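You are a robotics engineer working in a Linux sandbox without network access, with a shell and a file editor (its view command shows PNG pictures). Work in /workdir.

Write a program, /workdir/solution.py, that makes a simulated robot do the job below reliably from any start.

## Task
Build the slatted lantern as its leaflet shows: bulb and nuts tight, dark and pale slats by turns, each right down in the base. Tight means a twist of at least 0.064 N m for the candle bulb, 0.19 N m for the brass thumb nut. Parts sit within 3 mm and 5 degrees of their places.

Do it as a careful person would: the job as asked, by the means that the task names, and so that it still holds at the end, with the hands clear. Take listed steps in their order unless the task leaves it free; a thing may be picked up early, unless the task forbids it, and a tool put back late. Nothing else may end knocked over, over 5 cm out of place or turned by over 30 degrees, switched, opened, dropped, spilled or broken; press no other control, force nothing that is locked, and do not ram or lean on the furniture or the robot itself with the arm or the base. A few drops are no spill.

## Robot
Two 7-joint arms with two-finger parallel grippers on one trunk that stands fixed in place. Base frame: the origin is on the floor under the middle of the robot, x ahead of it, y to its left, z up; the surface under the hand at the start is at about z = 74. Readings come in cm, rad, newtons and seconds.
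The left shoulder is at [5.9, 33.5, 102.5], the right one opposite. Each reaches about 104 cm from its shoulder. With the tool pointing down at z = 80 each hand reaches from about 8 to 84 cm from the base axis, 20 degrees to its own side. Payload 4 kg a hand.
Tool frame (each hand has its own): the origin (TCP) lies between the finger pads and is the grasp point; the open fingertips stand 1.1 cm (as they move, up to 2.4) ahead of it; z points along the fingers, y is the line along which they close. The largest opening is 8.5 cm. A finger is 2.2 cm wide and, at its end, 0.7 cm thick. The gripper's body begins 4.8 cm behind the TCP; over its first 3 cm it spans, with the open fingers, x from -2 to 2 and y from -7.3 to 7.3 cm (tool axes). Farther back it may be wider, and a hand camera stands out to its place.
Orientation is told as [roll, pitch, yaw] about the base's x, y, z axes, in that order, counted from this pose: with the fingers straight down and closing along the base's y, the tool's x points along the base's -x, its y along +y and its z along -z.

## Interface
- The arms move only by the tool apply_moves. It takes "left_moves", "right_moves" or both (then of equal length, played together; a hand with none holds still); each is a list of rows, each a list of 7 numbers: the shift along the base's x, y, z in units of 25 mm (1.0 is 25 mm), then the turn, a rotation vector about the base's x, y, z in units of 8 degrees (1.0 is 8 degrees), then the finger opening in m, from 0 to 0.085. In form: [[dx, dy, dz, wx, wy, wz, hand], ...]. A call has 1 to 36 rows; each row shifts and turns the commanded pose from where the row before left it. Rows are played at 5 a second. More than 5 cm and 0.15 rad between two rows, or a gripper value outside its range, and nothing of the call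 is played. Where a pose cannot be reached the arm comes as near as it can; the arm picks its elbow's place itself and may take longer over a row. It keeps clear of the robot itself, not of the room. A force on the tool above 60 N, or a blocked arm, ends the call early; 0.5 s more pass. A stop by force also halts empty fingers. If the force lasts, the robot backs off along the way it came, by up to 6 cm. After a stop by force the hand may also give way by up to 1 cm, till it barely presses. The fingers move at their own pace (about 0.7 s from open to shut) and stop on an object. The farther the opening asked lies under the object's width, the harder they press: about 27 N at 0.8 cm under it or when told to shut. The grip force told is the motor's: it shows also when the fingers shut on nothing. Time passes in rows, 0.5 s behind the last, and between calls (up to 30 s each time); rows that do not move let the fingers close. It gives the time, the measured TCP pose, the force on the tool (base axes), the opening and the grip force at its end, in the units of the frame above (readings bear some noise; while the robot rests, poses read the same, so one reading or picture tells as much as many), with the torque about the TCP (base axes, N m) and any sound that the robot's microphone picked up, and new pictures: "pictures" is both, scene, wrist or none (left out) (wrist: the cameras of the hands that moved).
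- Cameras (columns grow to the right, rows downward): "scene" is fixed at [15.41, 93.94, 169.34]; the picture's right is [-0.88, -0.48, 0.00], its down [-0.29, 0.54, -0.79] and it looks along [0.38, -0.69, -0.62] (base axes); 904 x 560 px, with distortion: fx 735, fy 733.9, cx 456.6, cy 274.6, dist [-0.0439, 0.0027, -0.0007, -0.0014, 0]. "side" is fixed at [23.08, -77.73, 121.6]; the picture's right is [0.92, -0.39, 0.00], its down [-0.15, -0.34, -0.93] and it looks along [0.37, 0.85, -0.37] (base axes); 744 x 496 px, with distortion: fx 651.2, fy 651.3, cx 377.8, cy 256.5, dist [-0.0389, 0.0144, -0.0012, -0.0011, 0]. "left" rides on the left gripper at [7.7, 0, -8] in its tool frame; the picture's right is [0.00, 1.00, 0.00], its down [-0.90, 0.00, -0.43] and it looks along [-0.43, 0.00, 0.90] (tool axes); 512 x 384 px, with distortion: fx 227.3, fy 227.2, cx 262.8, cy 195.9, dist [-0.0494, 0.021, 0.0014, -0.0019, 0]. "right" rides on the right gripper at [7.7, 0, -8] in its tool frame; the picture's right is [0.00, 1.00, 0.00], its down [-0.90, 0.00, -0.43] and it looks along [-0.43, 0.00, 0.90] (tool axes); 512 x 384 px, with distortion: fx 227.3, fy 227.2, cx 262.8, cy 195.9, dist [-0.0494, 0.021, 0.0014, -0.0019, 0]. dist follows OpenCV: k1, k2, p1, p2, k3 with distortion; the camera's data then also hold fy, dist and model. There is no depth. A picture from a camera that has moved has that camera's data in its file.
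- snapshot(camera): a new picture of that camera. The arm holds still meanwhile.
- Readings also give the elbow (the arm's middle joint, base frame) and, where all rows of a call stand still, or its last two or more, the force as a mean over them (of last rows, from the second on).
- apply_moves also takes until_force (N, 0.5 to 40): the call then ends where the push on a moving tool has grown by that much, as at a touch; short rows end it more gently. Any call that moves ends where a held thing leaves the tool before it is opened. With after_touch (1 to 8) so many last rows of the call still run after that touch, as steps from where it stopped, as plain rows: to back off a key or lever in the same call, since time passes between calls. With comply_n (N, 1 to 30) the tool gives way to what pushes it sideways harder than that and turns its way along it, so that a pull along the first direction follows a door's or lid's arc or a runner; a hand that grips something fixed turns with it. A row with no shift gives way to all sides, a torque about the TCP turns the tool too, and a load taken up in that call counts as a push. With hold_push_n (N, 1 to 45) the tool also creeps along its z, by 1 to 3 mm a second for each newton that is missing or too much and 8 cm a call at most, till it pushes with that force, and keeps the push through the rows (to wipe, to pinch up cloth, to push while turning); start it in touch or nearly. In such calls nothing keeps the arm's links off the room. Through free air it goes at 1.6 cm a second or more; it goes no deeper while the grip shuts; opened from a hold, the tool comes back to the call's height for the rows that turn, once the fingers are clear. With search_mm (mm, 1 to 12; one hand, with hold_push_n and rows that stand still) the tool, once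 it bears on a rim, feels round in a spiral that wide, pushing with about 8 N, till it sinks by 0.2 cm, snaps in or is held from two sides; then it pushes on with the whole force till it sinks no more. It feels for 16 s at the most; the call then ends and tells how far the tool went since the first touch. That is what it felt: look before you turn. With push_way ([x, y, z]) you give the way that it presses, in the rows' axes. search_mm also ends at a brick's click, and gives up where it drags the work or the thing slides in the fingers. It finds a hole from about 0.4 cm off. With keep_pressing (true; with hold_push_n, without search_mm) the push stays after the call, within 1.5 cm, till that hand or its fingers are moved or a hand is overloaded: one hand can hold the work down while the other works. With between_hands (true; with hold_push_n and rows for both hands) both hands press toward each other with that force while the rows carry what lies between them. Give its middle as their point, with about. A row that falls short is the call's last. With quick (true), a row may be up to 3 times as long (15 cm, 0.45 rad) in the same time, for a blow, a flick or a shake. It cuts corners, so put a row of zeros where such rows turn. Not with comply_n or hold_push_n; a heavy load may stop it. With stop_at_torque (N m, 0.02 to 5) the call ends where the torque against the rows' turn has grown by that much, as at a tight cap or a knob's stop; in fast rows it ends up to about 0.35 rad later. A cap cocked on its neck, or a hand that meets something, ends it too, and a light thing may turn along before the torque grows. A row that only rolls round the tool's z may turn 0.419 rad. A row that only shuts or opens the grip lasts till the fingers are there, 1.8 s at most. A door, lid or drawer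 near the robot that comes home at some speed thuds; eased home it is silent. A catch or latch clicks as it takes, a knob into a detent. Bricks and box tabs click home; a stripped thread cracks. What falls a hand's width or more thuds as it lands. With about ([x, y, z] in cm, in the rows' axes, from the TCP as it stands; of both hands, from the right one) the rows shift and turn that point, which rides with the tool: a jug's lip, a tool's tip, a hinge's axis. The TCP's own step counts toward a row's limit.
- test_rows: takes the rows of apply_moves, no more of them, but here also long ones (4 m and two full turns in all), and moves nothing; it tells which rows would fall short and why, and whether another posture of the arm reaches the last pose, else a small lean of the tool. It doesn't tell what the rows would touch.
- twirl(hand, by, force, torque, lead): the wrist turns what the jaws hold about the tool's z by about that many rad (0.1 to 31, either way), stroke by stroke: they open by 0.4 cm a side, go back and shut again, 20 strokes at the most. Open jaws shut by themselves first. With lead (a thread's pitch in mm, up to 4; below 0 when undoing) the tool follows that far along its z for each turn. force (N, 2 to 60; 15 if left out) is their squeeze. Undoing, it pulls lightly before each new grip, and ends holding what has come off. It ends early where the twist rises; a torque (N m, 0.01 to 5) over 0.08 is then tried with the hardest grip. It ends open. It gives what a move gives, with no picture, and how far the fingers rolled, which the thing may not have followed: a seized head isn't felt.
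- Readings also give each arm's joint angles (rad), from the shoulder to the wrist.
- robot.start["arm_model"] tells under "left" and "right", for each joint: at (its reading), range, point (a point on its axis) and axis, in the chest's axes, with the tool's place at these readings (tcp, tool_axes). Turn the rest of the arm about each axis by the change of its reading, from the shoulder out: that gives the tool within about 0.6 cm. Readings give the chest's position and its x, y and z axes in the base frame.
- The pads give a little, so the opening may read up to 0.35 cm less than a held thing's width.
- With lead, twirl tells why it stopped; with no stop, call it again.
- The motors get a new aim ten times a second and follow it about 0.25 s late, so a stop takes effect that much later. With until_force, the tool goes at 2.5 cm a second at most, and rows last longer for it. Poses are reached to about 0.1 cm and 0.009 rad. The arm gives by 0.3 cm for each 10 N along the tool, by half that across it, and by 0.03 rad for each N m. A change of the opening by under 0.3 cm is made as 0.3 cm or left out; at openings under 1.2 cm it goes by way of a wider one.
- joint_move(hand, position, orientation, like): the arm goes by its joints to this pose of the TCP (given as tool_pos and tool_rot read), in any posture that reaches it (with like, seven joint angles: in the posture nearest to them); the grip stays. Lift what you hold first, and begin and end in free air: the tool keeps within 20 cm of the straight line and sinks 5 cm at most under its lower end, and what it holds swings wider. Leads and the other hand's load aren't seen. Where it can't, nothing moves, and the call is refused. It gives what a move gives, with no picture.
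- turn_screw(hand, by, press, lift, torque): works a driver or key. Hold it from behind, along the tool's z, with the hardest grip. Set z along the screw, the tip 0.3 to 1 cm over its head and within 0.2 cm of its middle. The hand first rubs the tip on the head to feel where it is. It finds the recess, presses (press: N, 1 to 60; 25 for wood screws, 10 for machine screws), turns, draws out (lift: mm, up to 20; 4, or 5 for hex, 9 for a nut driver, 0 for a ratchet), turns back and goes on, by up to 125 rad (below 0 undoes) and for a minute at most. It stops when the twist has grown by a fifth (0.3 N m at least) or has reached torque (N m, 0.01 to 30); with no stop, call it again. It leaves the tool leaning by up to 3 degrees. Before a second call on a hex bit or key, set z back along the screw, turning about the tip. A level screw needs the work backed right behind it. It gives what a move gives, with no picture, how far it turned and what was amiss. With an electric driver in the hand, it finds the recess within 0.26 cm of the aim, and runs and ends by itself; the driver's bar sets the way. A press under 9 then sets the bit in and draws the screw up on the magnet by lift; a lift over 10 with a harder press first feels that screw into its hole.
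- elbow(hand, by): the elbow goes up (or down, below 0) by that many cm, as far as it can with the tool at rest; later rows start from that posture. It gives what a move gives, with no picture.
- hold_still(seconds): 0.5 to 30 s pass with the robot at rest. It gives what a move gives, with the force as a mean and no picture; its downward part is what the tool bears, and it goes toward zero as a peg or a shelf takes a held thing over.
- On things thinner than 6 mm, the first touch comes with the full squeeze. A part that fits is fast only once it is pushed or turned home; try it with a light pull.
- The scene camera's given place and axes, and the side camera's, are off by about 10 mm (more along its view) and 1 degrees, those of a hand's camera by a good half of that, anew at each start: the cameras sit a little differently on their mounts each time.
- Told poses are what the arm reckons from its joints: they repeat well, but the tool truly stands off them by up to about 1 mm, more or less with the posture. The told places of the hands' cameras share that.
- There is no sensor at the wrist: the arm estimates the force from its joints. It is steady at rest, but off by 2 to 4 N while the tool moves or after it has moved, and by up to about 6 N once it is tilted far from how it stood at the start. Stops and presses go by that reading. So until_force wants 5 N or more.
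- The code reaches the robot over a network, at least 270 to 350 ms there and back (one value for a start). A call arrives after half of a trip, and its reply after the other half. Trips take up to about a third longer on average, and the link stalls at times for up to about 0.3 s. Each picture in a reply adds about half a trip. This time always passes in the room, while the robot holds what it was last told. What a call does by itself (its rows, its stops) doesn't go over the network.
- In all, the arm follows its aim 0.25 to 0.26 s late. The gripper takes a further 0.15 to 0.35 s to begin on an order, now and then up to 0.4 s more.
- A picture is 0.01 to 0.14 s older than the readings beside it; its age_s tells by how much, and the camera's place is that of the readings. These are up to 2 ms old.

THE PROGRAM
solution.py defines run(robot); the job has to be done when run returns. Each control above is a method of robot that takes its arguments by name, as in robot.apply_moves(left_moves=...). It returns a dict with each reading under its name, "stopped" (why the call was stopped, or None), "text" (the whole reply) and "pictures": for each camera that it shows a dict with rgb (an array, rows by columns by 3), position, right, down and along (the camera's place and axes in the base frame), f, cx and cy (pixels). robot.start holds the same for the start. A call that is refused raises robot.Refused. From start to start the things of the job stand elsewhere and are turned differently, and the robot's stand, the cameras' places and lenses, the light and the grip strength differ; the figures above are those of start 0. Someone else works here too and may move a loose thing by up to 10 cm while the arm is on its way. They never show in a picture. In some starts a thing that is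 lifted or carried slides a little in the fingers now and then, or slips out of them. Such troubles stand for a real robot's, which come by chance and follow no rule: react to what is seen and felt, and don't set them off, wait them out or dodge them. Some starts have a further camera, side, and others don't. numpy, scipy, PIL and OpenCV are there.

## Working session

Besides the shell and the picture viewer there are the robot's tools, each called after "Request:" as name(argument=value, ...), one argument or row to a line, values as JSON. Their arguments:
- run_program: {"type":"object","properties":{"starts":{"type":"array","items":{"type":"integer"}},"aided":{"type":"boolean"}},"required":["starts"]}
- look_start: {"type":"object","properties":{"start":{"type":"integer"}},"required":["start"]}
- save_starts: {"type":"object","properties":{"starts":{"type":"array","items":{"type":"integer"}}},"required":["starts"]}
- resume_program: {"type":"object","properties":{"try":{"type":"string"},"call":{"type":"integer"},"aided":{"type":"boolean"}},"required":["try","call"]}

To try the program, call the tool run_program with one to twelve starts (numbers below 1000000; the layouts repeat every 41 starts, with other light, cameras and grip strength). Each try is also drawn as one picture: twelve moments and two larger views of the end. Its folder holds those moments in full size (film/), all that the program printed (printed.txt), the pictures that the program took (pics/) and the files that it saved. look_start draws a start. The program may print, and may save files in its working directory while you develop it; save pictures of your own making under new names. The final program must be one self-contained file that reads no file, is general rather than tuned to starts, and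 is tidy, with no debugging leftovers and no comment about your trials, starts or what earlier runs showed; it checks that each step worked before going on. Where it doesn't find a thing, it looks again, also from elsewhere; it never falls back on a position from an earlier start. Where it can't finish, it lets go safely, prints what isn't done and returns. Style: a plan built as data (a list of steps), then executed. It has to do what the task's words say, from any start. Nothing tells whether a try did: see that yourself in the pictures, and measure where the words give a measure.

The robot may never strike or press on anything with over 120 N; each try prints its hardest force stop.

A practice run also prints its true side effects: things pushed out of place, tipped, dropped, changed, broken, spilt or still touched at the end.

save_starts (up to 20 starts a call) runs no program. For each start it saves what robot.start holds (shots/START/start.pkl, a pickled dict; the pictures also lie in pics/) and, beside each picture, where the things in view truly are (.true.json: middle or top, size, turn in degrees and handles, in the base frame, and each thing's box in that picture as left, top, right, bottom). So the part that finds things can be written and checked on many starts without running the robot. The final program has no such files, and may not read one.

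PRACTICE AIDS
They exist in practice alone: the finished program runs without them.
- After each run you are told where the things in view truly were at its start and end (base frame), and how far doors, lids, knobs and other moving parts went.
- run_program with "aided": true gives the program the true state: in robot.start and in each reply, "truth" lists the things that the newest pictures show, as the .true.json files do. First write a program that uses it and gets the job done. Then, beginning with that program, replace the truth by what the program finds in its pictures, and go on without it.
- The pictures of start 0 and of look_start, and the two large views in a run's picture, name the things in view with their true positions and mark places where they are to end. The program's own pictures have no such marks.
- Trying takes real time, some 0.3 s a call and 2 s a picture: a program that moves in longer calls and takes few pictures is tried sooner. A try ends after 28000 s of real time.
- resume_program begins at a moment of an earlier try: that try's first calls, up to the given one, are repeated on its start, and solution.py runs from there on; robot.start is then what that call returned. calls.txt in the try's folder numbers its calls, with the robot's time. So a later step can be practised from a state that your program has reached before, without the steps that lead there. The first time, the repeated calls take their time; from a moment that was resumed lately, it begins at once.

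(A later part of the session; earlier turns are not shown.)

```bash
cd /workdir/dev; cat src/f_find.py src/g_cell.py
```

```text
# ----------------------------------------------------------------------------------------------
# Finding things: the pictures vote for a colour over the table, and the edges decide
# ----------------------------------------------------------------------------------------------

WORK_AREA = ((43.0, 90.0), (-60.0, 60.0))
SMALL_SLACK = (0.3, 0.3, 0.1, 0.02, 0.02, 0.03)


def mat_colour(views, floor):
    """The mat is the bluest thing on the table."""
    points = np.array(list(product(*(np.arange(*span) for span in WORK_AREA), [floor])))
    colours = np.vstack([sample(view.rgb, view.project(points))[view.sees(points)] for view in views]) + 1.0
    colours = colours[colours.sum(1) > np.percentile(colours.sum(1), 20)]
    warmth = colours[:, 0] / colours[:, 2]
    return np.median(colours[warmth < np.percentile(warmth, 30)], 0)


class Votes:
    """The share of some views that show a colour, on level grids over an area."""

    def __init__(self, views, area=WORK_AREA, cell=0.4):
        self.views, self.cell, self.known = views, cell, {}
        self.grid = np.stack(np.meshgrid(*(np.arange(*span, cell) for span in area), indexing="ij"), -1)

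    @remembered
    def layer(self, colour, level):
        points = np.dstack([self.grid, np.full(self.grid.shape[:2], level * self.cell)])
        votes = sum(sample(view.likeness(colour), view.project(points)) for view in self.views)
        return votes[..., 0] / (votes[..., 1] + 0.3)

    @remembered
    def contrast(self, colour, level, size):
        """A layer without the bands of the table's edges."""
        layer = self.layer(colour, level)
        return layer - 0.9 * np.maximum(*(ndimage.gaussian_filter1d(layer, size / self.cell, axis) for axis in (0, 1)))

    def score(self, kind, place):
        """The vote for a thing that is moved from a pose near the origin to each point of the grid."""
        core = carry(place, kind.core())
        size = 2 + 2 * round(np.linalg.norm(core[:, :2], axis=1).max())
        steps = np.unique(np.round(core / self.cell).astype(int), axis=0)
        pad, (rows, columns) = np.abs(steps[:, :2]).max(), self.grid.shape[:2]
        layers = {k: np.pad(self.contrast(kind.colour, k, size), pad, "edge") for k in set(steps[:, 2])}
        return sum(layers[k][pad + i:pad + i + rows, pad + j:pad + j + columns] for i, j, k in steps) / len(steps)


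def resting_poses(kind, floor, tilts):
    """The poses in which a thing may rest on the floor with its middle over the origin."""
    for lean in tilts:
        axes = turn(lean * DEG * X)
        middle = axes @ kind.core().mean(0)
        skin = kind.skin() @ axes.T - middle
        period = 2 * math.pi / (kind.spins if lean % 180 == 0 else 1)
        count = 1 if period < 0.5 else math.ceil(period * np.linalg.norm(skin[:, :2], axis=1).max() / (0.8 if lean % 90 == 0 else 1.2))
        for yaw in np.arange(count) * period / count:
            yield pose((0, 0, floor - skin[:, 2].min()), turn(yaw * Z)) @ pose(-middle, axes)


def collides(part, others):
    """Whether a thing would share much of its room with one of some others."""
    def inside(a, b):
        if a.kind in SLATS and b.kind is RACK or length(a.middle() - b.middle()) > 18:
            return 0.0
        points = carry(a.place, a.kind.core())
        return (np.min([solid.distance(points) for solid in b.solids()], 0) < 0).mean()
    return any(max(inside(part, other), inside(other, part)) > 0.2 for other in others)


def is_borne(part, bench):
    """Whether a thing neither floats nor is sunk into the mat or the table."""
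    if not bench.surroundings:
        return True
    skin = carry(part.place, part.kind.skin())
    return clearance(skin, 0, [bench.mat, bench.surroundings[0]]) > -0.3 and clearance(skin, 0, bench.solids(part)) < 0.35


def judge(kind, place, views, solids, slack=(0.5, 0.5, 0.5, 0.08, 0.08, 0.08), reaches=(3, 2, 1.5, 1.5)):
    """The part that grows out of fitting a kind of thing from a pose."""
    body = Body(kind, place, views, solids, slack)
    fit([body], reaches=reaches)
    return Part(kind, body.place, merit=body.merit())


def settle(kind, guesses, shifts, views, solids):
    """The fits that grow out of the most promising of some rough poses."""
    rough = []
    for place in guesses:
        scores = scan(kind, place, shifts, views, solids)
        rough.append((scores.max(), shifted(place, shifts[scores.argmax()])))
    rough.sort(key=lambda item: -item[0])
    return [judge(kind, place, views, solids) for score, place in rough[:5] if score > 0.7 * rough[0][0]]


def search(kind, tilts, votes, bench, others):
    """The best fits at the spots that look like a kind of thing, the most likely spot first."""
    solids = bench.things()
    places = list(resting_poses(kind, bench.floor, tilts))
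    scores = np.array([np.maximum(*(votes.score(kind, shifted(place, z * Z)) for z in (-MAT_THICKNESS, kind.raised / 2)))
                       for place in places])
    best = scores.max(0)

    def best_fit(guesses, spot, reach):
        on_mat = bench.mat is not None and bench.mat.distance(np.array([*spot[:2], bench.floor])) < 0.01
        heights = np.arange(-0.3 if on_mat else -MAT_THICKNESS - 0.2, kind.raised + 0.1, 0.3)
        shifts = np.array(list(product(*[np.arange(-reach, reach + 0.1, 0.25)] * 2, heights)))
        guesses = [place for place in guesses if not collides(Part(kind, place), others)]
        fits = [part for part in settle(kind, guesses, shifts, votes.views, solids) if is_borne(part, bench) and not collides(part, others)]
        return max(fits, key=lambda part: part.merit, default=None)

    peaks = np.argwhere((best == ndimage.maximum_filter(best, 7)) & (best > 0.05))
    for i, j in sorted(peaks, key=lambda peak: -best[tuple(peak)])[:40]:
        near = np.s_[max(i - 2, 0):i + 3, max(j - 2, 0):j + 3]
        local = scores[(slice(None), *near)].reshape(len(places), -1)
        spots = votes.grid[near].reshape(-1, 2)[local.argmax(1)]
        order = [k for k in np.argsort(-local.max(1)) if local[k].max() > 0.6 * best[i, j]]
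        most = 20 if kind is BULB else 8
        order = order[:most] + [k for k in order[most:] if abs(places[k][2, 2]) > 0.99][:2]
        part = best_fit([shifted(places[k], (*spots[k], 0)) for k in order], votes.grid[i, j], 1.0)
        if part and len(tilts) > 2 and 0.2 < part.merit < 0.65:
            spot = carry(part.place, kind.core().mean(0)) * (1, 1, 0)
            again = best_fit([shifted(place, spot) for place in places], spot, 0.5)
            part = again if again and again.merit > part.merit else part
        if part:
            yield part


def distinct(parts, count, least=FAIR_MERIT):
    kept = []
    for part in sorted(parts, key=lambda part: -part.merit):
        if part.merit > least and len(kept) < count and not collides(part, kept):
            kept.append(part)
    return kept


def find(kind, count, votes, bench, hints=(), tilts=None):
    """Up to so many things of a kind that the bench does not know yet; the hints are tried first."""
    others = bench.parts + bench.fixtures
    parts = [judge(kind, place, votes.views, bench.things(), SMALL_SLACK)
             for place in hints if not collides(Part(kind, place), others)]
    if len(distinct(parts, count)) < count:
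        tilts = tilts or kind.tilts
        for group in (tilts[:1], tilts[1:]) if len(tilts) == 2 else (tilts,):
            for part in islice(search(kind, group, votes, bench, others), 2 * count + 4):
                parts.append(part)
                if sum(kept.merit > GOOD_MERIT for kept in distinct(parts, count)) == count:
                    break
            if len(distinct(parts, count)) == count:
                break
    return distinct(parts, count)


def find_mat(views, floor):
    votes = Votes(views, cell=0.25)
    labels, _ = ndimage.label(ndimage.binary_opening(votes.layer(MAT, floor / votes.cell) > 0.45, iterations=3))
    sizes = np.bincount(labels.ravel())
    sizes[0] = 0
    middle, size, angle = cv2.minAreaRect(votes.grid[sizes[labels] > 0.15 * sizes.max()].astype(np.float32))
    if abs(wrap(angle, 180)) > 45:
        size = size[::-1]
    return Solid("box", pose((*middle, floor - MAT_THICKNESS / 2), turn(wrap(angle, 90) * DEG * Z)), np.array([*size, MAT_THICKNESS]) / 2)


def upright(place, height):
    return pose((*place[:2, 3], height), turn(heading(place) * Z))


def map_bench(rigs):
    """Finds the base and the fixtures, and trims the mounts of the cameras that took each rig of views."""
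    bench, views = Bench(), [view for rig in rigs for view in rig]
    votes = Votes(views)
    anchors = find(BASE, 1, votes, bench)
    if not anchors:
        raise Trouble("the base is not in sight")
    bench.fixtures = anchors[:]
    anchors += find(FRAME, 1, votes, bench, tilts=(0,)) + find(SLEEVE, 4, votes, bench, tilts=(0,))
    bodies = [Body(part.kind, part.place, views, [s for other in anchors if other is not part for s in other.solids()],
                   (0.5, 0.5, 0.5, 0.02, 0.02, 0.02)) for part in anchors]
    bodies += [Body(FINGERS, view.told @ inverse(CAMERA_MOUNT), [view], []) for view in views]
    for reaches in (8, 5, 3, 2), (3, 2, 1.5):
        fit(bodies, [(rig, (0.5, 0.5, 0.5, 0.01, 0.01, 0.01)) for rig in rigs], reaches)
    place = bodies[0].place
    bench.lantern = pose(place[:3, 3], turn(wrap(heading(place), math.pi / 2) * Z))
    bench.floor = place[2, 3] - BASE_HEIGHT
    bench.mat = find_mat(views, bench.floor)
    bench.fixtures = [Part(BASE, bench.lantern)]
    (near, right, _), (far, left, _) = bench.mat.extent()
    bench.area = (near - 6, far + 0.5), (right - 4, left + 4)
    bench.surroundings = [box((near - 4.5, far + 30), (right - 3, left + 3), (0, bench.floor - MAT_THICKNESS)),
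                          bar((far + 3.3, 0, bench.floor - 1.5), (far + 18.3, 0, bench.floor + 26), 1, 70)]
    votes = Votes(views, bench.area)
    bench.parts = [Part(body.kind, body.place) for body in bodies[1:len(anchors)]]
    bench.surroundings += [solid.at(part.place) for part in bench.parts for solid in part.kind.stand]
    for kind in SLATS:
        bench.parts += find(kind, 4, votes, bench, tilts=(0,))
    racks = [upright(slat.place @ inverse(slot), bench.floor) for slat in bench.loose(*SLATS) for slot in RACK_SLOTS]
    bench.fixtures += find(RACK, 2, votes, bench, racks)
    bench.fixtures += find(HOLDER, 1, votes, bench)
    for fixture in bench.fixtures:
        fixture.seat = fixture.place
    slats = [Part(DARK_SLAT, rack.place @ slot) for rack in bench.all(RACK) for slot in RACK_SLOTS]
    bench.parts = bench.loose(FRAME, SLEEVE) + slats
    for slat in slats:
        slat.kind = max(SLATS, key=lambda kind: colour_share(kind, slat.place, views, bench.things(slat)))
    return bench


def take_stock(bench, views, hints=()):
    """Checks that the loose parts are where they were, and looks for those that are not."""
    seen = [judge(part.kind, part.place, views, bench.things(part), SMALL_SLACK) for part in bench.loose(*KIT)]
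    bench.parts = bench.fitted(*KIT)
    seen += distinct([judge(hint.kind, hint.place, views, bench.things(), SMALL_SLACK) for hint in hints], 1, GOOD_MERIT - 0.1)
    for kind, count in KIT.items():
        least = POOR_MERIT if kind in SLATS else GOOD_MERIT - 0.1
        bench.parts += distinct([part for part in seen if part.kind is kind], count - len(bench.all(kind)), least)
    votes = Votes(views, bench.area)
    for kind, count in KIT.items():
        bench.parts += find(kind, count - len(bench.all(kind)), votes, bench)
    for part in bench.loose(COLLAR, NUT, SHADE):
        for level in bench.floor, bench.floor - MAT_THICKNESS:
            if tilt(part.place) < 8 * DEG and abs(part.place[2, 3] - level) < 0.35:
                part.place = pose((*part.middle()[:2], level))
        sunk = -clearance(carry(part.place, part.kind.skin()), 0, [bench.surroundings[0]], 0)
        part.place = shifted(part.place, sunk * Z)


# ----------------------------------------------------------------------------------------------
# The robot at its bench: getting about with two arms, and looking
# ----------------------------------------------------------------------------------------------

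# The left hand's outlooks over the table: position, yaw, and lean ahead and outward in degrees.
OUTLOOKS = [((56, 44, 109), 0, (0, -20)), ((66, 30, 107), 75, (15, -12)), ((63, 38, 108), 150, (20, 0)),
            ((63, 15, 108), 180, (25, 0)), ((66, 6, 107), 100, (20, -25)), ((60, 2, 108), 30, (12, -10)),
            ((56, 24, 109), -25, (-8, 0))]
OUTLOOK_SHIFTS = [(0, 0, 0), (-5, 4, -1), (-3, -5, 1)]
VIEW_SLACK = (0.12, 0.12, 0.12, 0.004, 0.004, 0.004)
SEATED_SLACK = (0.08, 0.08, 0.03, 0.002, 0.002, 0.008)
HELD_SLACK = (0.1, 0.1, 0.12, 0.02, 0.05, 0.02)
SLIDES, SWINGS = grid(1.2, 0, 1.5, 0.1), grid(0, 20 * DEG, 0, 2.5 * DEG)


class Cell:
    """Both arms, and what they know about the bench."""

    def __init__(self, robot):
        self.robot, self.bench, self.surveys = robot, None, 0
        self.arms = Arm(robot, "left"), Arm(robot, "right")

    def other(self, arm):
        return self.arms[arm is self.arms[0]]

    def carrier(self):
        return next((arm for arm in self.arms if arm.held), None)

    # Getting about

    def way(self, arm, goal):
        return route(arm, goal, self.bench, self.other(arm))

    def move(self, arm, goal):
        path = self.way(arm, goal)
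        if path is None:
            raise Trouble(f"there is no free way for the {arm.side} hand")
        arm.go(path)

    def park(self, arm):
        goal = pose((45, arm.sign * 44, 103), facing(arm.sign * 30 * DEG, 0))
        if length(goal[:3, 3] - arm.tool[:3, 3]) > 1:
            self.move(arm, goal)

    def travel(self, arm, poses):
        """Takes a hand to the last of some poses; the other arm makes way for all of them."""
        other = self.other(arm)
        apart = arm.sign * (poses[-1] - other.tool)[1, 3] > -8 and room_between(arm, poses[::3] + poses[-1:], other, other.tool) > 2
        path = apart and self.way(arm, poses[-1])
        if path:
            arm.go(path)
        else:
            self.park(other)
            self.move(arm, poses[-1])

    def watch(self, worker, tools, held):
        """Sends the idle hand's camera to where it sees the work."""
        arm = self.other(worker)
        arm.grip = WIDEST
        lookout = best_lookout(arm, self.bench, worker, tools, held)
        if lookout is not None and lookout is not arm.tool:
            arm.go(self.way(arm, lookout))

    def move_both(self, paths):
        rows = [arm.rows(path) for arm, path in zip(self.arms, paths)]
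        count = max(map(len, rows))
        rows = [own + arm.rows([], count - len(own)) for arm, own in zip(self.arms, rows)]
        for first in range(0, count, 36):
            reply = self.robot.apply_moves(left_moves=rows[0][first:first + 36], right_moves=rows[1][first:first + 36])
            for arm in self.arms:
                arm.read(reply)
                arm.aim = arm.tool.copy()
            if reply["stopped"]:
                raise Trouble(f"the arms stopped: {reply['stopped']}")

    # Looking

    def look(self, arm):
        picture = self.robot.snapshot(camera=arm.side)["pictures"][arm.side]
        view = View(picture, arm.lens_error, arm.solids()[:FINGER_SOLIDS] + self.other(arm).solids())
        view.white = arm.white
        return view

    def survey(self, hints=()):
        """Sweeps both empty hands' cameras over the table and finds the loose parts; hints are parts that may be there."""
        shift, rigs = OUTLOOK_SHIFTS[self.surveys % len(OUTLOOK_SHIFTS)], ([], [])
        self.surveys += 1
        for arm in self.arms:
            arm.unwind()
        for outlooks in zip(OUTLOOKS, OUTLOOKS[::-1]):
            goals = []
            for arm, (position, yaw, (ahead, outward)) in zip(self.arms, outlooks):
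                axes = turn(DEG * np.cross((ahead, arm.sign * outward, 0), Z)) @ facing(arm.sign * yaw * DEG, 0)
                goals.append(arm.within_reach(pose(np.multiply(position, (1, arm.sign, 1)) + shift, axes)))
                arm.grip = WIDEST
            if self.bench and not rigs[0]:
                for arm, goal in zip(self.arms, goals):
                    self.travel(arm, [goal])
            else:
                self.move_both([arm.sweep(arm.tool, goal) or [] for arm, goal in zip(self.arms, goals)])
            for arm, rig in zip(self.arms, rigs):
                rig.append(self.look(arm))
        if self.bench is None:
            self.learn_cameras(rigs)
        take_stock(self.bench, rigs[0] + rigs[1], hints)

    def learn_cameras(self, rigs):
        for arm, rig in zip(self.arms, rigs):
            error = calibrate(rig)
            for view in rig:
                view.place = view.told @ error
            arm.white = mat_colour(rig, Bench.floor)
            for view in rig:
                view.white = arm.white
        self.bench = map_bench(rigs)
        for arm, rig in zip(self.arms, rigs):
            arm.lens_error = inverse(rig[0].told) @ rig[0].place

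    def sight(self, part, arms, slack, pivot, shifts, swings=((0, 0, 0),)):
        """Measures where a part is against the things that stand firm, and tells how well it was seen."""
        bench, views = self.bench, [self.look(arm) for arm in arms]
        body = refit(Body(part.kind, part.place, views, bench.things(part), slack, pivot), shifts, swings)
        marks = [mark for mark in bench.fixtures + bench.fitted(COLLAR, SLEEVE, FRAME) if mark is not part and len(views) > 1
                 and (mark.kind is not RACK or length(mark.middle() - part.middle()) < 20)]
        part.place = body.place
        bodies = [Body(mark.kind, mark.seat, views, bench.things(mark), FIXED if mark.kind is BASE else SEATED_SLACK) for mark in marks]
        if bodies:
            fit([body, *bodies], [([view], VIEW_SLACK) for view in views])
        for thing, fitted in zip([part, *marks], [body, *bodies]):
            thing.place = fitted.place
        return body

    def sight_held(self, arm, both=True):
        """Measures how a part sits in the hand, and tells how far its foot was from where it was thought."""
        part = arm.held.part
        thought = part.place = arm.load()
        self.sight(part, self.arms if both else [arm], HELD_SLACK, arm.tool, SLIDES, SWINGS * (2.5 if arm.held.interim and not both else 1))
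        arm.held.offset = inverse(arm.tool) @ part.place
        return length(part.place[:3, 3] - thought[:3, 3])
```

```bash
cd /workdir/dev; cat src/h_steps.py
```

```text
# ----------------------------------------------------------------------------------------------
# Taking, placing and tightening
# ----------------------------------------------------------------------------------------------

SQUEEZE = 0.9                               # how far under a part's width the fingers are sent
NUT_TWIST, BULB_TWIST = 0.23, 0.1           # N m; a margin above what counts as tight
NUT_PITCH, NUT_SQUEEZE = 0.08, 26.0         # with this squeeze the pads slip on a nut before its thread is harmed
HOME = {NUT: 0.18, SLEEVE: 0.7, DARK_SLAT: 0.9, PALE_SLAT: 0.9}     # from this high a part settles by itself
RIMS = dict.fromkeys(SLATS, (1.5, 15.5))    # at these heights above its seat a slat enters a slot
RESTING_SLACK = (0.15, 0.15, 0.03, 0.01, 0.01, 0.01)
BULB_TRAVEL, NUT_TRAVEL = 0.9, 0.46         # from the thread's start to tight


@dataclass
class Seat:
    """Where a kind of part is to rest."""
    kind: Kind
    place: np.ndarray                       # in the lantern's frame
    gate: float                             # the height above it at which the part is lined up
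    guide: Kind = None                      # what it goes into, where that has some play

    def goal(self, bench):
        place = bench.lantern @ self.place
        guide = min(bench.all(self.guide), key=lambda part: length(part.middle() - place[:3, 3]), default=None)
        if guide is None:
            return place
        mouth = np.array([*place[:2, 3], guide.middle()[2]])
        shift = (carry(guide.place @ inverse(guide.seat), mouth) - mouth) * (1, 1, 0)
        if guide.kind is FRAME:
            return turned(place, np.cross(Z, shift) / FRAME_TOP, carry(place, 1.5 * Z))
        return shifted(place, shift)

    def occupant(self, bench):
        foot = self.goal(bench)[:3, 3]
        return next((part for part in bench.all(self.kind) if length(part.place[:3, 3] - foot) < 1.2 and tilt(part.place) < 15 * DEG), None)


def come_down(arm, path, level):
    """Follows a column from the hand's height down to a level."""
    arm.go([p for p in path[::-1] if level - 0.01 < p[2, 3] < arm.tool[2, 3] + 0.5])


def reach_in(arm, tool, name):
    """The last few centimetres of an open hand's way, ready to stop at a touch."""
    if arm.nudge(tool, 1.0, until_force=12):
        raise Trouble(f"the {arm.side} hand met something at the {name}")
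    if np.abs(arm.tool[:3, 3] - tool[:3, 3]).max() > 0.1:
        arm.nudge(tool)


def close_in(cell, arm, held, tool, opening):
    """Brings the open hand down round a loose part, and keeps an eye on the part on the way."""
    part, rise = held.part, rise_needed(tool, cell.bench.ceiling())
    near = tool[2, 3] + rise_needed(tool, carry(part.place, part.kind.skin())[:, 2].max() + 0.8)
    arm.grip = opening
    cell.travel(arm, column(arm, tool, 2.0, rise))
    for _ in range(2 if arm.tool[2, 3] > near + 6 else 1):
        body = cell.sight(part, [arm], RESTING_SLACK, None, grid(1.5, 1.5, 0, 0.15), grid(0, 0, 18 * DEG * (tilt(part.place) > 0.5), 6 * DEG))
        if body.seen > 0.3 and not body.is_there():
            raise Trouble(f"the {part.kind.name} is not where it was")
        tool = twin(part.kind, part.place, tool @ held.offset) @ inverse(held.offset)
        come_down(arm, column(arm, tool, 2.0, rise), near)
    reach_in(arm, tool, part.kind.name)


def take_hold(arm, held):
    """Shuts the fingers on a part."""
    part = held.part
    arm.set_grip(held.width - SQUEEZE)
    if not arm.grips_something(held.width):
        raise Trouble(f"the {arm.side} hand did not get hold of the {part.kind.name}")
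    offset = inverse(arm.tool) @ twin(part.kind, part.place, arm.tool @ held.offset)
    arm.held = replace(held, offset=pose((offset[0, 3], held.offset[1, 3], offset[2, 3]), held.offset[:3, :3]))


def let_go(arm):
    if arm.squeeze > 3:
        arm.set_grip(arm.opening + RELEASE_PLAY)
    arm.held = None


def pick(cell, transfer):
    arm, held = transfer.arm, transfer.held
    close_in(cell, arm, held, transfer.pick, transfer.opening)
    take_hold(arm, held)
    arm.go(column(arm, arm.tool, draw_out(cell.bench, held.part), rise_needed(arm.tool, cell.bench.ceiling(), arm.held))[1:])


def hand_over(cell, choice, interim):
    """Passes the held part to the other hand, which takes it with one of some grips; tells whether there was a way."""
    giver = cell.carrier()
    taker, part = cell.other(giver), giver.held.part
    for _ in range(3):
        meeting = best_handover(giver, taker, cell.bench, choice)
        if meeting is None:
            return False
        given, taken, held = meeting
        cell.travel(giver, [given])
        if cell.sight_held(giver, both=False) < 0.7:
            break
    taker.grip, leaving = held.width + RELEASE_PLAY, taker
    cell.move(taker, taken @ pose(-APPROACH * Z))
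    try:
        for distance in 4.0, 2.5:
            cell.sight_held(giver)
            taken = twin(part.kind, part.place, taken @ held.offset) @ inverse(held.offset)
            taker.go([taken @ pose(-distance * Z)])
        reach_in(taker, taken, part.kind.name)
        take_hold(taker, replace(held, interim=interim))
        leaving = giver
    finally:
        let_go(leaving)
        leaving.go([leaving.tool @ pose(-APPROACH * Z)])
    cell.park(giver)
    return True


def regrip(cell, seat):
    """Gets the held part a step nearer to a grip with which it can go into its seat."""
    part, taker = cell.carrier().held.part, cell.other(cell.carrier())
    final = placing_grips(taker, cell.bench, part, seat.goal(cell.bench), seat.gate)
    if part.kind is NUT or not (hand_over(cell, final, False) or hand_over(cell, grips(part.kind, (90, -90, 180)), True)):
        put_away(cell)
        raise Trouble(f"the {part.kind.name} could not be put in its place as it was held")


def steer(arm, goal):
    """Brings the held part's foot over a pose, and its axes onto it, by the arm's readings."""
    kind = arm.held.part.kind
    least = max(0.35 * DEG, 0.06 / np.ptp(kind.skin(), axis=0).max())
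    for count in range(5):
        place = arm.load()
        swing = turn_vector(twin(kind, goal, place)[:3, :3] @ place[:3, :3].T)
        swing *= (np.abs(swing) > least) & (count < 2)
        if not swing.any() and (np.abs(goal[:3, 3] - place[:3, 3]) < (0.06, 0.06, 0.2)).all():
            return
        why = arm.nudge(pose(goal[:3, 3], turn(swing) @ place[:3, :3]) @ inverse(arm.held.offset))
        if why:
            raise Trouble(f"the {arm.side} arm stopped: {why}")


def lower(arm, goal, force):
    """Lowers the held part toward a pose till it bears, gently at first and wherever it may catch."""
    way, rims = goal[:3, 2] if tilt(goal) < 3 * DEG else Z, RIMS.get(arm.held.part.kind, ())
    height, steps = arm.load()[2, 3] - goal[2, 3], [0.0]
    while steps[-1] < height + 0.3:
        pace = 0.1 if any(-0.6 < height - steps[-1] - rim < 0.6 for rim in rims) else 0.25 if steps[-1] < 1.2 else 0.55
        steps.append(min(steps[-1] + pace, height + 0.3))
    arm.follow([shifted(arm.aim, -step * way) for step in steps], until_force=force)
    if not arm.grips_something(arm.held.width):
        raise Trouble(f"the {arm.held.part.kind.name} slipped out of the {arm.side} hand")


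def above(goal, height):
    return shifted(goal, height * (goal[:3, 2] if tilt(goal) < 3 * DEG else Z))


def bring_over(cell, seat):
    """Carries the held part to the gate above its seat, and tells in which hand."""
    bench = cell.bench
    for _ in range(7):
        arm = cell.carrier()
        held = arm.held
        tool = None if held.interim else best_column(arm, bench, held, seat.goal(bench), seat.gate, held.width + RELEASE_PLAY, leeway=0.13)[1]
        if tool is None:
            regrip(cell, seat)
            continue
        path = column(arm, tool, seat.gate, rise_needed(tool, bench.ceiling(), held))
        cell.travel(arm, path)
        if cell.sight_held(arm, both=False) < 0.6:
            low = [p for p in path if p[2, 3] - tool[2, 3] < seat.gate + 0.01]
            cell.watch(arm, low, held)
            come_down(arm, path, low[-1][2, 3])
            return arm
    raise Trouble(f"the {seat.kind.name} does not sit still in the hand")


def line_up(cell, arm, seat, aside=(0, 0)):
    """Steers the held part by sight to the gate above its seat."""
    for _ in range(3):
        cell.sight_held(arm)
        goal = shifted(above(seat.goal(cell.bench), seat.gate), (*aside, 0))
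        miss = length(goal[:2, 3] - arm.load()[:2, 3])
        steer(arm, goal)
        if miss < 0.3:
            break


def insert(cell, arm, seat):
    """Lines the held part up and lowers it till it is home; where it catches, it is eased and tried again."""
    bench, searches = cell.bench, 0
    asides = [(seat.goal(bench)[:3, :3] @ way)[:2] * 0.12 for way in (0 * X, X, -X, Y, -Y, 0 * X)]
    line_up(cell, arm, seat)
    for count in range(9):
        lower(arm, seat.goal(bench), 11 if count else 8)
        cell.sight_held(arm)
        short = arm.load()[2, 3] - seat.goal(bench)[2, 3]
        if short < HOME.get(seat.kind, 0.35):
            return
        if seat.kind not in SLATS and searches < min(3, 1 + count // 2 if short < seat.gate - 0.8 else (count + 1) // 2):
            searches += 1
            arm.follow([], rest=2, hold_push_n=10, search_mm=4, push_way=[0, 0, -1])
            arm.aim = arm.tool.copy()
        elif not asides:
            break
        elif seat.kind in SLATS:
            arm.go(line(arm.tool, shifted(arm.tool, (seat.gate - short) * Z)))
            line_up(cell, arm, seat, asides.pop(0))
        else:
            steer(arm, shifted(above(seat.goal(bench), min(short + 0.6, seat.gate)), (*asides.pop(0), 0)))
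    raise Trouble(f"the {seat.kind.name} does not go into its place")


def withdraw(cell, arm):
    """Lets go of what the hand holds, and rises."""
    let_go(arm)
    arm.go(column(arm, arm.tool, 2.0, rise_needed(arm.tool, cell.bench.ceiling()))[1:])


def settled(part, goal):
    """Tells whether a part rests at a pose, and if so takes it as fitted there."""
    goal = twin(part.kind, goal, part.place)
    near = length(part.middle() - carry(goal, part.kind.height / 2 * Z)) < 0.28 and gap_between(goal, part.place)[1] < 4.5 * DEG
    part.seat = goal if near else None
    return near


def confirm(cell, part, goal):
    """Looks whether a part rests at a pose."""
    part.place, part.seat = twin(part.kind, goal, part.place), None
    body = cell.sight(part, cell.arms, (0.15, 0.15, 0.3, 0.02, 0.02, 0.02), None, grid(0, 0, 2.0, 0.1))
    if not (body.is_there() and settled(part, goal)):
        raise Trouble(f"the {part.kind.name} is not seen in its place")


def free_spots(bench, part):
    """The roomiest spots on the mat, one on each side of the base."""
    spots = grid(9, 26, 0, 1.0) + (*bench.lantern[:2, 3], bench.floor + 1) - 4 * X
    room = openness(bench, spots, part)
    return [spots[np.argmax(np.where(side * (spots[:, 1] - bench.lantern[1, 3]) > 0, room, -9))] * (1, 1, 0) for side in (-1, 1)]


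def stopovers(bench, part):
    """Seats at which a part may be set down to be taken anew, the upright ones first."""
    kind = part.kind
    if kind is BULB:
        places = [(holder.place @ pose(0.3 * Z), HOLDER) for holder in bench.all(HOLDER)]
    elif kind in SLATS:
        places = [(rack.place @ slot, RACK) for rack in bench.all(RACK) for slot in RACK_SLOTS]
    else:
        places = []
    for tilts in ((0,),) * (not places) + ((98 if kind is BULB else 90,),):
        poses = list(resting_poses(kind, bench.floor, tilts))
        places += [(shifted(place, spot), None) for spot in free_spots(bench, part) for place in poses[::len(poses) // 8 + 1]]
    others = [other for other in bench.parts if other is not part]
    return [Seat(kind, inverse(bench.lantern) @ place, 4.0 if guide else 1.5, guide)
            for place, guide in places if not collides(Part(kind, place), others)]


def set_down(cell, seat):
    arm = bring_over(cell, seat)
    insert(cell, arm, seat)
    withdraw(cell, arm)


def put_away(cell, _=None):
    """Sets down what a hand holds."""
    arm = cell.carrier()
    if arm:
        arm.held.interim, opening = False, arm.held.width + RELEASE_PLAY
        for stop in stopovers(cell.bench, arm.held.part):
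            if best_column(arm, cell.bench, arm.held, stop.goal(cell.bench), stop.gate, opening)[1] is not None:
                return set_down(cell, stop)
        raise Trouble(f"there is no place to set the {arm.held.part.kind.name} down")


def fetch(cell, seat):
    """Takes up a loose part for a seat; one that has gone astray comes first."""
    bench, goal = cell.bench, seat.goal(cell.bench)
    for _ in range(4):
        parts = bench.loose(seat.kind)
        if not parts:
            raise Trouble(f"no {seat.kind.name} is in sight")
        astray = [part for part in parts if bench.surrounds(part) or tilt(part.place) > 10 * DEG and part.kind is not NUT]
        for group in [[part] for part in astray] + [parts] * (len(parts) > len(astray)):
            transfer = best_transfer(cell.arms, bench, group, goal, seat.gate, grips(seat.kind))
            if transfer is None and seat.kind is not NUT:
                handicaps = {arm: 0 if placing_grips(cell.other(arm), bench, group[0], goal, seat.gate) else 1 for arm in cell.arms}
                transfer = best_pick(handicaps, bench, group[0])
            if transfer:
                return pick(cell, transfer)
        if not (seat.kind is NUT and restage(cell, parts[0])):
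            shove(cell, parts[0])
    raise Trouble(f"no {seat.kind.name} can be taken to its place")


def restage(cell, part):
    """Sets a part upright on the mat, or else on its side; tells whether there was a way."""
    bench = cell.bench
    for stop in stopovers(bench, part):
        transfer = best_transfer(cell.arms, bench, [part], stop.goal(bench), stop.gate, makeshift_grips(part.kind))
        if transfer:
            pick(cell, transfer)
            set_down(cell, stop)
            return True
    return False


def shove(cell, part):
    """Pushes a part that no grip gets at into the open, and looks where it came to lie."""
    poke = best_shove(cell.arms, cell.bench, part)
    if poke is None:
        raise Trouble(f"the {part.kind.name} cannot be taken as it lies")
    arm, arm.grip, path = poke
    way_down = column(arm, path[0], 1.0, rise_needed(path[0], cell.bench.ceiling()))
    cell.travel(arm, path[::6] + way_down)
    come_down(arm, way_down, cell.bench.floor + 7)
    reach_in(arm, path[0], part.kind.name)
    arm.follow(path[1:], until_force=9)
    arm.go([shifted(arm.tool, -0.5 * unit((path[-1] - path[0])[:3, 3]))])
    arm.go(column(arm, arm.tool, 1.0, rise_needed(arm.tool, cell.bench.ceiling()))[1:])
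    cell.survey()


def mount(cell, seat):
    """Puts a part into its seat. The bulb stays in the hand, to be screwed in."""
    if not cell.carrier():
        part = seat.occupant(cell.bench)
        if part and settled(part, seat.goal(cell.bench)):
            return
        fetch(cell, seat)
    arm = bring_over(cell, seat)
    part = arm.held.part
    insert(cell, arm, seat)
    if seat.kind is not BULB:
        withdraw(cell, arm)
        confirm(cell, part, seat.goal(cell.bench))


def screw_bulb(cell, seat):
    bench, hold = cell.bench, BULB.holds[0]
    arm, bulb = cell.carrier(), bench.all(BULB)[0]
    held = Hold(bulb, inverse(grip_pose(BULB, hold, 0)), hold[2])
    if arm is None or angle_between(arm.tool[:3, 2], -Z) > 3 * DEG or length(arm.tool[:2, 3] - bench.lantern[:2, 3]) > 0.25:
        if arm:
            withdraw(cell, arm)
        options = [(*best_column(arm, bench, held, seat.goal(bench), 2.0, hold[2] + 1.8), arm) for arm in cell.arms]
        _, tool, arm = min(options, key=lambda option: option[0])
        if tool is None:
            raise Trouble("the bulb is out of reach")
        close_in(cell, arm, held, tool, hold[2] + 1.8)
    arm.held, firm = None, False
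    for _ in range(5):
        arm.read(cell.robot.twirl(hand=arm.side, by=24, force=15, torque=BULB_TWIST, lead=2.8))
        firm = "torque asked for" in arm.reply["text"] and arm.reply["fingers rolled"] < 1.0
        if firm:
            break
    arm.aim, arm.grip = arm.tool.copy(), arm.opening
    withdraw(cell, arm)
    confirm(cell, bulb, above(seat.goal(bench), -BULB_TRAVEL))
    if not firm:
        raise Trouble("the bulb does not get tight")


def screw_nut(cell, seat):
    """Runs a nut down stroke by stroke till the pads ride over its corners, and then measures its twist."""
    bench, width = cell.bench, NUT.holds[0][2]
    nut, goal = seat.occupant(bench), above(seat.goal(bench), -NUT_TRAVEL)
    if nut is None:
        mount(cell, seat)
        nut = seat.occupant(bench)
    seen, nut.place = nut.place, above(goal, 0.2)
    arm, stroke = best_stroke(cell.arms, bench, nut)
    nut.place = seen
    if arm is None:
        raise Trouble("the nut is out of reach")
    arm.grip = width + RELEASE_PLAY
    path = column(arm, stroke[0], 2.0, rise_needed(stroke[0], bench.ceiling()))
    cell.travel(arm, path + stroke[::2] + path[-1:])
    come_down(arm, path, stroke[0][2, 3] + 2.0)
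    reach_in(arm, stroke[0], NUT.name)
    stroke = [shifted(p, arm.aim[:3, 3] - stroke[0][:3, 3] - NUT_PITCH * k / 24 * Z) for k, p in enumerate(stroke)]
    span, bite = (len(stroke) - 1) / 24, SQUEEZE
    free_turns = (seen[2, 3] - goal[2, 3] - 0.15) / NUT_PITCH

    def turn_back():
        at = np.argmin([gap_between(p, arm.tool)[1] for p in stroke])
        arm.grip = width + RELEASE_PLAY
        arm.follow([arm.aim] + stroke[at::-1], quick=True)

    for turns in np.arange(span, 13, span):
        arm.grip, widths = width - bite, []
        for leg in [stroke] if turns < free_turns else [stroke[:-2], stroke[-2:-1], stroke[-1:]]:
            why = arm.follow(leg, quick=True)
            widths.append(arm.opening)
            if why:
                break
        if not arm.grips_something(width):
            raise Trouble("the nut is not between the fingers")
        bite = np.clip(bite * math.sqrt(NUT_SQUEEZE / max(arm.squeeze, 1)), 0.5, 1.3)
        turn_back()
        if why or np.ptp(widths) > 0.06:
            if is_tight(arm, nut, stroke, width - bite):
                withdraw(cell, arm)
                return confirm(cell, nut, goal)
            turn_back()
    raise Trouble("the nut does not get tight")


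def is_tight(arm, nut, stroke, grip):
    """Turns a nut on in small steps and lets go after each; the drop in the felt twist is what the nut bore."""
    def twist():
        return (arm.torque + np.cross((arm.tool[:3, 3] - nut.middle()) / 100, arm.force))[2]

    for tool in [p for a, b in zip(stroke[:3], stroke[1:]) for p in line(a, b, 1, 8 * DEG)]:
        arm.grip = grip
        arm.follow([arm.aim, tool])
        borne = twist()
        arm.set_grip(NUT.holds[0][2] + RELEASE_PLAY)
        if borne - twist() > NUT_TWIST:
            return True
    return False
```

```bash
cd /workdir/dev; cat src/i_run.py dbg.py inject.py; cat t41.py; cat sk.py
```

```text
# ----------------------------------------------------------------------------------------------
# The plan, in the leaflet's order, and its execution
# ----------------------------------------------------------------------------------------------

ATTEMPTS = 8


@dataclass
class Step:
    title: str
    action: callable
    seat: Seat = None


def find_parts(cell, _):
    if cell.bench is None:
        cell.survey()
    missing = [kind.name for kind, count in KIT.items() if len(cell.bench.all(kind)) < count]
    if missing and cell.surveys < 2:
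        raise Trouble(f"not found: {', '.join(missing)}")


def clear_hands(cell, _):
    for arm in cell.arms:
        cell.park(arm)


def make_plan():
    corners = {"far left": (1, 1), "far right": (1, -1), "near left": (-1, 1), "near right": (-1, -1)}
    sides = {"far": QUARTERS[0], "left": QUARTERS[1], "right": QUARTERS[3], "near": QUARTERS[2]}
    socket = Seat(BULB, pose(2.0 * Z), 1.6)
    nuts = {name: Seat(NUT, pose((*PITCH * np.array(way), FRAME_TOP + NUT_TRAVEL)), 0.85) for name, way in corners.items()}
    plan = [Step("find the parts", find_parts),
            Step("collar over the socket", mount, Seat(COLLAR, pose(), 3.6)),
            Step("bulb into the socket", mount, socket),
            Step("screw the bulb tight", screw_bulb, socket),
            Step("shade into the collar", mount, Seat(SHADE, pose(0.25 * Z), 10.2, COLLAR))]
    plan += [Step(f"sleeve onto the {name} rod", mount, Seat(SLEEVE, pose((*PITCH * np.array(way), 0)), ROD_TIP + 0.5))
             for name, way in corners.items()]
    plan += [Step("frame onto the rods", mount, Seat(FRAME, pose(FRAME_FOOT * Z), 2.4))]
    for name, seat in nuts.items():
        plan += [Step(f"nut onto the {name} rod", mount, seat), Step(f"screw the {name} nut tight", screw_nut, seat)]
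    plan += [Step(f"{kind.name} into the {name} side", mount, Seat(kind, pose(axes=axes) @ pose((PITCH, y, -1.5), QUARTERS[1]), 16.1, FRAME))
             for kind, y in ((DARK_SLAT, -1.9), (PALE_SLAT, 1.9)) for name, axes in sides.items()]
    return plan + [Step("hands clear", clear_hands)]


def recover(cell, seat):
    """Gets the hands into free air after a step went wrong, and takes stock anew."""
    for arm in cell.arms if cell.bench else ():
        if arm.held and arm.grips_something(arm.held.width):
            arm.go(column(arm, arm.tool, 2.0, rise_needed(arm.tool, cell.bench.ceiling(), arm.held))[1:])
        else:
            withdraw(cell, arm)
    if cell.carrier():
        cell.park(cell.other(cell.carrier()))
    else:
        cell.survey([Part(seat.kind, seat.goal(cell.bench))] if seat else ())


def carry_out(cell, step):
    """Tries a step a few times; tells whether it worked."""
    for attempt in range(ATTEMPTS):
        try:
            if attempt:
                recover(cell, step.seat)
            step.action(cell, step.seat)
            return True
        except (Trouble, cell.robot.Refused) as trouble:
            print(f"{step.title}: {trouble}")
    return False


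def run(robot):
    cell, plan = Cell(robot), make_plan()
    for number, step in enumerate(plan):
        if not carry_out(cell, step):
            if cell.bench:
                carry_out(cell, Step("let go", put_away))
                carry_out(cell, plan[-1])
            print("Not done:", "; ".join(left.title for left in plan[number:]))
            return
    print("The lantern is built.")


# ---- development harness ----
import sys, time, pickle, traceback, io
np.set_printoptions(precision=2, suppress=True, linewidth=220)
RESUME = globals().get('RESUME')          # (folder, step number)
STOP_AT = globals().get('STOP_AT', 99)
def desc(T):
    s, y = swing_and_yaw(T[:3, :3]); return f'{T[:3,3].round(2)} yaw {y/DEG:.0f} lean {length(s)/DEG:.0f}'
def pdesc(T):
    return f'{T[:3,3].round(2)} ax {(np.arcsin(np.clip(T[:2,2],-1,1))/DEG).round(1)} tilt {tilt(T)/DEG:.1f} hd {heading(T)/DEG:.1f}'
def extra(rep):
    return ' | '.join(l for l in rep['text'].split('\n') if l and not l.startswith(('left_', 'right_', 'time', 'chest', 'left joints', 'right joints', 'picture')))
class Proxy:
    def __init__(s, robot, n=0):
        s.r = robot; s.n = n; s.start = robot.start; s.Refused = robot.Refused; s.t = robot.start.get('time', 0); s.f = open('moves.txt', 'w', buffering=1); s.pics = 0; s.truth = None; s.truths = []
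    def __getattr__(s, name):
        fn = getattr(s.r, name)
        def call(**kw):
            s.n += 1; rep = fn(**kw); s.t = rep.get('time', s.t)
            if rep.get('truth'): s.truth = rep['truth']
            if name == 'snapshot': s.truths = (s.truths + [rep.get('truth')])[-14:]
            if name == 'snapshot':
                s.pics += 1; print(s.n, 'snap', kw['camera'], s.pics, file=s.f); return rep
            sides = [x for x in ('left', 'right') if kw.get(x + '_moves') or kw.get('hand') == x] or ['left', 'right']
            for x in sides:
                T = pose(rep[x + '_tool_pos'], Rotation.from_euler('xyz', rep[x + '_tool_rot']).as_matrix() @ DOWN)
                print(s.n, f't={s.t}', name, x[0], len(kw.get(x + '_moves') or ()), {k: v for k, v in kw.items() if 'moves' not in k} or '', desc(T), 'f', rep[x + '_contact_force'], 'tq', rep[x + '_torque'],
                      'op', rep[x + '_opening'], 'sq', rep[x + '_finger_force'], 'q', np.array(rep[x + '_joint angles']), extra(rep)[:260], file=s.f)
            if name == 'twirl': print('    twirl', s.n, extra(rep), [k for k in rep if not k.startswith(('left', 'right'))])
            if 'sound' in rep['text'] or 'thud' in rep['text'] or 'crack' in rep['text']: print('    SOUND', s.n, extra(rep)[:200])
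            return rep
        return call
KINDS_ = {k.name: k for k in [*KIT, BASE, RACK, HOLDER, FINGERS]}
class Pk(pickle.Pickler):
    def persistent_id(s, o):
        return ('kind', o.name) if isinstance(o, Kind) else ('robot', 0) if isinstance(o, Proxy) else None
    def reducer_override(s, o):
        if type(o) in (Cell, Arm, Bench, Part, Hold, Solid):
            return dict, ([('__cls', type(o).__name__)],), None, None, iter([(k, v) for k, v in o.__dict__.items() if k != 'reply'])
        return NotImplemented
def load_cell(f, robot):
    class U(pickle.Unpickler):
        def persistent_load(s, p): return KINDS_[p[1]] if p[0] == 'kind' else robot
    seen = {}
    def mk(o):
        if isinstance(o, dict) and '__cls' in o:
            if id(o) not in seen:
                c = globals()[o['__cls']]; x = seen[id(o)] = c.__new__(c)
                x.__dict__.update({k: mk(v) for k, v in o.items() if k != '__cls'})
            return seen[id(o)]
        return type(o)(mk(v) for v in o) if type(o) in (list, tuple) else o
    raw = U(open(f, 'rb')).load()
    return mk(raw)
def wrapf(name, post=None, pre=None, owner=None):
    old = getattr(owner, name) if owner else globals()[name]
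    def new(*a, **k):
        st = pre(*a, **k) if pre else None
        t0 = time.process_time(); r = old(*a, **k)
        if post: post(r, st, time.process_time() - t0, *a, **k)
        return r
    setattr(owner, name, new) if owner else globals().__setitem__(name, new)
SIGHTS = [0]
def pre_sight(cell, part, arms, *a, **k):
    SIGHTS[0] += 1
    Pk(open(f'sight_{cell.robot.n:03d}.pkl', 'wb')).dump(dict(cell=cell, part=part, arms=[x.side for x in arms], args=a, kw=k, pic=cell.robot.pics))
    return part.place.copy()
def post_sight(body, was, dt, cell, part, arms, *a, **k):
    d = part.place[:3, 3] - was[:3, 3]
    print(f'    sight {cell.robot.n} {"".join(x.side[0] for x in arms)} {part.kind.name}: {pdesc(part.place)} moved {d} {gap_between(was, part.place)[1]/DEG:.1f}deg merit {body.merit():.2f} agr {body.agreement:.2f} seen {body.seen:.2f} cpu {dt:.1f}',
          *[f'| {g.kind.name} off {(g.place[:3,3]-g.seat[:3,3])} {wrap(heading(g.place)-heading(g.seat))/DEG:.1f}' for g in cell.bench.fitted(FRAME, COLLAR) if g is not part and len(arms) > 1 and (g.kind is FRAME) == (part.kind in (NUT, *SLATS))])
wrapf('sight', post_sight, pre_sight, Cell)
def post_survey(r, st, dt, cell, *a):
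    print(f'    survey cpu {dt:.0f} lantern {pdesc(cell.bench.lantern)}')
    for p in cell.bench.parts + cell.bench.fixtures[1:]:
        if (p.seat is None or p.kind is HOLDER) and (p.kind not in (SLEEVE, *SLATS) or cell.surveys > 1): print(f'      {p.kind.name} {pdesc(p.place)} {p.merit:.2f}')
def pre_stock(bench, views, hints=()):
    P = CELL[0].robot; Pk(open(f'stock_{P.n:04d}.pkl', 'wb')).dump(dict(cell=CELL[0], hints=list(hints), pic=P.pics, places=[v.place for v in views], screens=[v.screens for v in views], truths=P.truths, dropped=DROPPED[:]))
CELL = [None]; DROPPED = []
wrapf('survey', post_survey, lambda cell, *a: CELL.__setitem__(0, cell), Cell)
wrapf('take_stock', None, pre_stock)
wrapf('pick', None, lambda cell, tr: print('    pick', cell.robot.n, tr.arm.side, desc(tr.pick), 'held', desc(inverse(tr.held.offset)), 'open', tr.opening, 'cost %.2f' % tr.cost))
wrapf('lower', lambda r, st, dt, arm, goal, force: print(f'    lower {arm.robot.n} short {arm.load()[2,3]-goal[2,3]:.2f} miss {(arm.load()[:2,3]-goal[:2,3])} f {arm.force} op {arm.opening} {"TOUCH" if arm.reply["stopped"] else ""}'))
wrapf('steer', lambda r, n, dt, arm, goal: print(f'    steer {arm.robot.n} x{arm.robot.n-n} miss {arm.load()[:3,3]-goal[:3,3]} ax {(arm.load()[:2,2]-goal[:2,2])/DEG} tool {desc(arm.tool)}'), lambda arm, goal: arm.robot.n)
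wrapf('is_tight', lambda r, n, dt, arm, *a: print(f'    is_tight {n}-{arm.robot.n} ->', r), lambda arm, *a: arm.robot.n)
wrapf('best_handover', lambda r, st, dt, g, t, b, c: print('    meet', g.robot.n, g.side, len(c), r and f'{desc(r[0])} | take {desc(r[1])} | grip {desc(inverse(r[2].offset))} {r[2].width}', f'cpu {dt:.1f}'))
wrapf('best_shove', lambda r, st, dt, *a: print('    shove', r and (r[0].side, r[1], desc(r[2][0]), (r[2][-1] - r[2][0])[:3, 3]), f'cpu {dt:.1f}'))
wrapf('best_stroke', lambda r, st, dt, *a: print('    stroke', r[0] and r[0].side, len(r[1]) - 1, r[1] and desc(r[1][0]), f'cpu {dt:.1f}'))
wrapf('watch', lambda r, st, dt, cell, worker, *a: print('    watch', cell.robot.n, desc(cell.other(worker).tool), f'cpu {dt:.1f}'), None, Cell)
wrapf('recover', None, lambda cell, seat: print('  RECOVER', cell.robot.n))
_carry_out = carry_out
def carry_out(cell, step):
    n = cell.number = getattr(cell, 'number', -1) + 1
    if n >= STOP_AT: raise SystemExit
    Pk(open(f'state_{n:02d}.pkl', 'wb')).dump(cell)
    print(f'STEP {n} call {cell.robot.n} t={cell.robot.t} real {time.time()-T0:.0f}: {step.title}')
    return _carry_out(cell, step)
_run, _Cell, _make_plan = run, Cell, make_plan
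def run(robot):
    global T0, Cell, make_plan
    T0 = time.time(); out = sys.stdout; sys.stdout = open('log.txt', 'w', buffering=1); p = Proxy(robot)
    if RESUME:
        cell = load_cell(f'/workdir/runs/{RESUME[0]}/state_{RESUME[1]:02d}.pkl', p); cell.number = RESUME[1] - 1; p.n = RESUME[2]
        for a in cell.arms: a.reply = robot.start
        Cell = lambda r: cell; make_plan = lambda: _make_plan()[RESUME[1]:]
    try: _run(p)
    except SystemExit: print('stopped early')
    except Exception: traceback.print_exc(file=sys.stdout)
    print(f'END call {p.n} t={p.t} real {time.time()-T0:.0f} pics {p.pics}')
    sys.stdout.close(); sys.stdout = out
    L = open('log.txt').read().split('\n')
    print('\n'.join(l[:160] for l in L if l and not l.startswith((' ', 'STEP')))[-1200:])

# ---- practice drops ----
import random
RND = random.Random(); BUDGET = [None]
DROP = globals().get('DROP', lambda kind: False); EARLY = globals().get('EARLY', 0.5)
def post_hold(r, st, dt, arm, held):
    if not RND.__dict__.get('seeded'): RND.seed(int(abs(arm.robot.start['left_tool_pos'][0] * 1e4 + arm.robot.start['right_tool_pos'][2] * 1e2))); RND.seeded = True
    BUDGET[0] = (RND.uniform(4, 8) if RND.random() < EARLY else RND.uniform(8, 55 if held.part.kind in SLATS else 42)) if DROP(held.part.kind) else None
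wrapf('take_hold', post_hold)
_go = Arm.go
def go(arm, path, **o):
    if arm.held and BUDGET[0] is not None and path:
        last, out = arm.tool, []
        for p in [q for a, b in zip([arm.tool] + path, path) for q in line(a, b, 1.0)]:
            BUDGET[0] -= length(p[:3, 3] - last[:3, 3]); last = p
            if BUDGET[0] < 0:
                kick = np.array([RND.gauss(0, 1), RND.gauss(0, 1), 0]) * 0.25 / max(arm.held.part.kind.height, 6)
                _go(arm, out[1::2] + [turned(p, kick, p[:3, 3])]); BUDGET[0] = None
                part = arm.held.part; DROPPED.append((part.kind.name, arm.load())); print('  DROP', arm.robot.n, part.kind.name, pdesc(arm.load()))
                arm.set_grip(arm.opening + 1.5); arm.robot.hold_still(seconds=1.0)
                arm.set_grip(arm.held.width - SQUEEZE)
                raise Trouble(f'the {part.kind.name} was dropped')
            out.append(p)
    return _go(arm, path, **o)
Arm.go = go
_let_go = let_go
def let_go(arm):
    if not any(a.held for a in CELL[0].arms if a is not arm): BUDGET[0] = None
    _let_go(arm)
exec(open('sk.py').read())
for run in sys.argv[1:]:
    n=stocks(run)[-1]; c,V,h=stock(run,n); b=c.bench
    p=[p for p in b.loose(NUT) if p.place[0,3]<49][0]
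    p.place=shifted(p.place,0.2*Z); S=stopovers(b,p)[2:]
    for cost,g,w in makeshift_grips(NUT):
        if g[2,2]<0.3: continue
        H=Hold(p,inverse(g),w)
        picks=[best_column(a,b,H,p.place,0.8,4.2) for a in c.arms]
        puts=min(best_column(a,b,H,s.goal(b),s.gate,3.3)[0] for a in c.arms for s in S)
        tools=[q@g for q in spins(NUT,p.place)]
        print(desc(g),g[0,2].round(2),'pick',[round(x[0],1) for x in picks],'put',round(puts,1),'room',max(round(room_along([t],4.2,b.solids(p)),2) for t in tools), 'putroom',max(round(room_along([q@g],3.3,b.solids(p)),2) for q in spins(NUT,S[0].goal(b))))
# replay of take_stock
exec(open('/workdir/dev/rs.py').read().split("if __name__")[0])
def load_raw(f,r=None):
    class U(pickle.Unpickler):
        def persistent_load(s,p): return KINDS_[p[1]] if p[0]=='kind' else r
    raw=U(open(f,'rb')).load(); seen={}
    def mk(o):
        if isinstance(o,dict) and '__cls' in o:
            if id(o) not in seen:
                c=globals()[o['__cls']]; x=seen[id(o)]=c.__new__(c); x.__dict__.update({k:mk(v) for k,v in o.items() if k!='__cls'})
            return seen[id(o)]
        return type(o)(mk(v) for v in o) if type(o) in (list,tuple) else o
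    return {k:mk(v) for k,v in raw.items()}
def stock(run,n):
    d=load_raw(f'/workdir/runs/{run}/stock_{n:04d}.pkl'); N=len(d['places']); r=Replay(run,0); fs=r.files[d['pic']-N:d['pic']]
    fs=[f for f in fs if 'left' in f]+[f for f in fs if 'right' in f]; V=[]
    for f,p,s in zip(fs,d['places'],d['screens']):
        v=loadview(f); v.place=p; v.screens=s; v.white=d['cell'].arms['right' in f].white; V.append(v)
    return d['cell'],V,d['hints']
def stocks(run): return sorted(int(f[-8:-4]) for f in glob.glob(f'/workdir/runs/{run}/stock_*.pkl'))
def crops(V,point,half=7,size=200,items=(),solids=()):
    ims=[]
    for v in V:
        c=v.project(np.array([point]))[0]
        if not ((c>0)&(c<v.size)).all(): continue
        w=half*v.focal[0]/length(v.eye-point); lo=np.round(c-w).astype(int); W=int(2*w); z=size/W
        im=Image.fromarray(v.rgb).crop((*lo,*(lo+W))).resize((size,size),Image.BICUBIC); dr=ImageDraw.Draw(im)
        for kind,place in items:
            t=Trace(kind,place,v,solids)
            if len(t.points):
                for p in (t.laid(place)[1]+.5-lo)*z: dr.rectangle([p[0]-.4,p[1]-.4,p[0]+.4,p[1]+.4],fill=(255,0,0))
        ims.append(im)
    return ims
```

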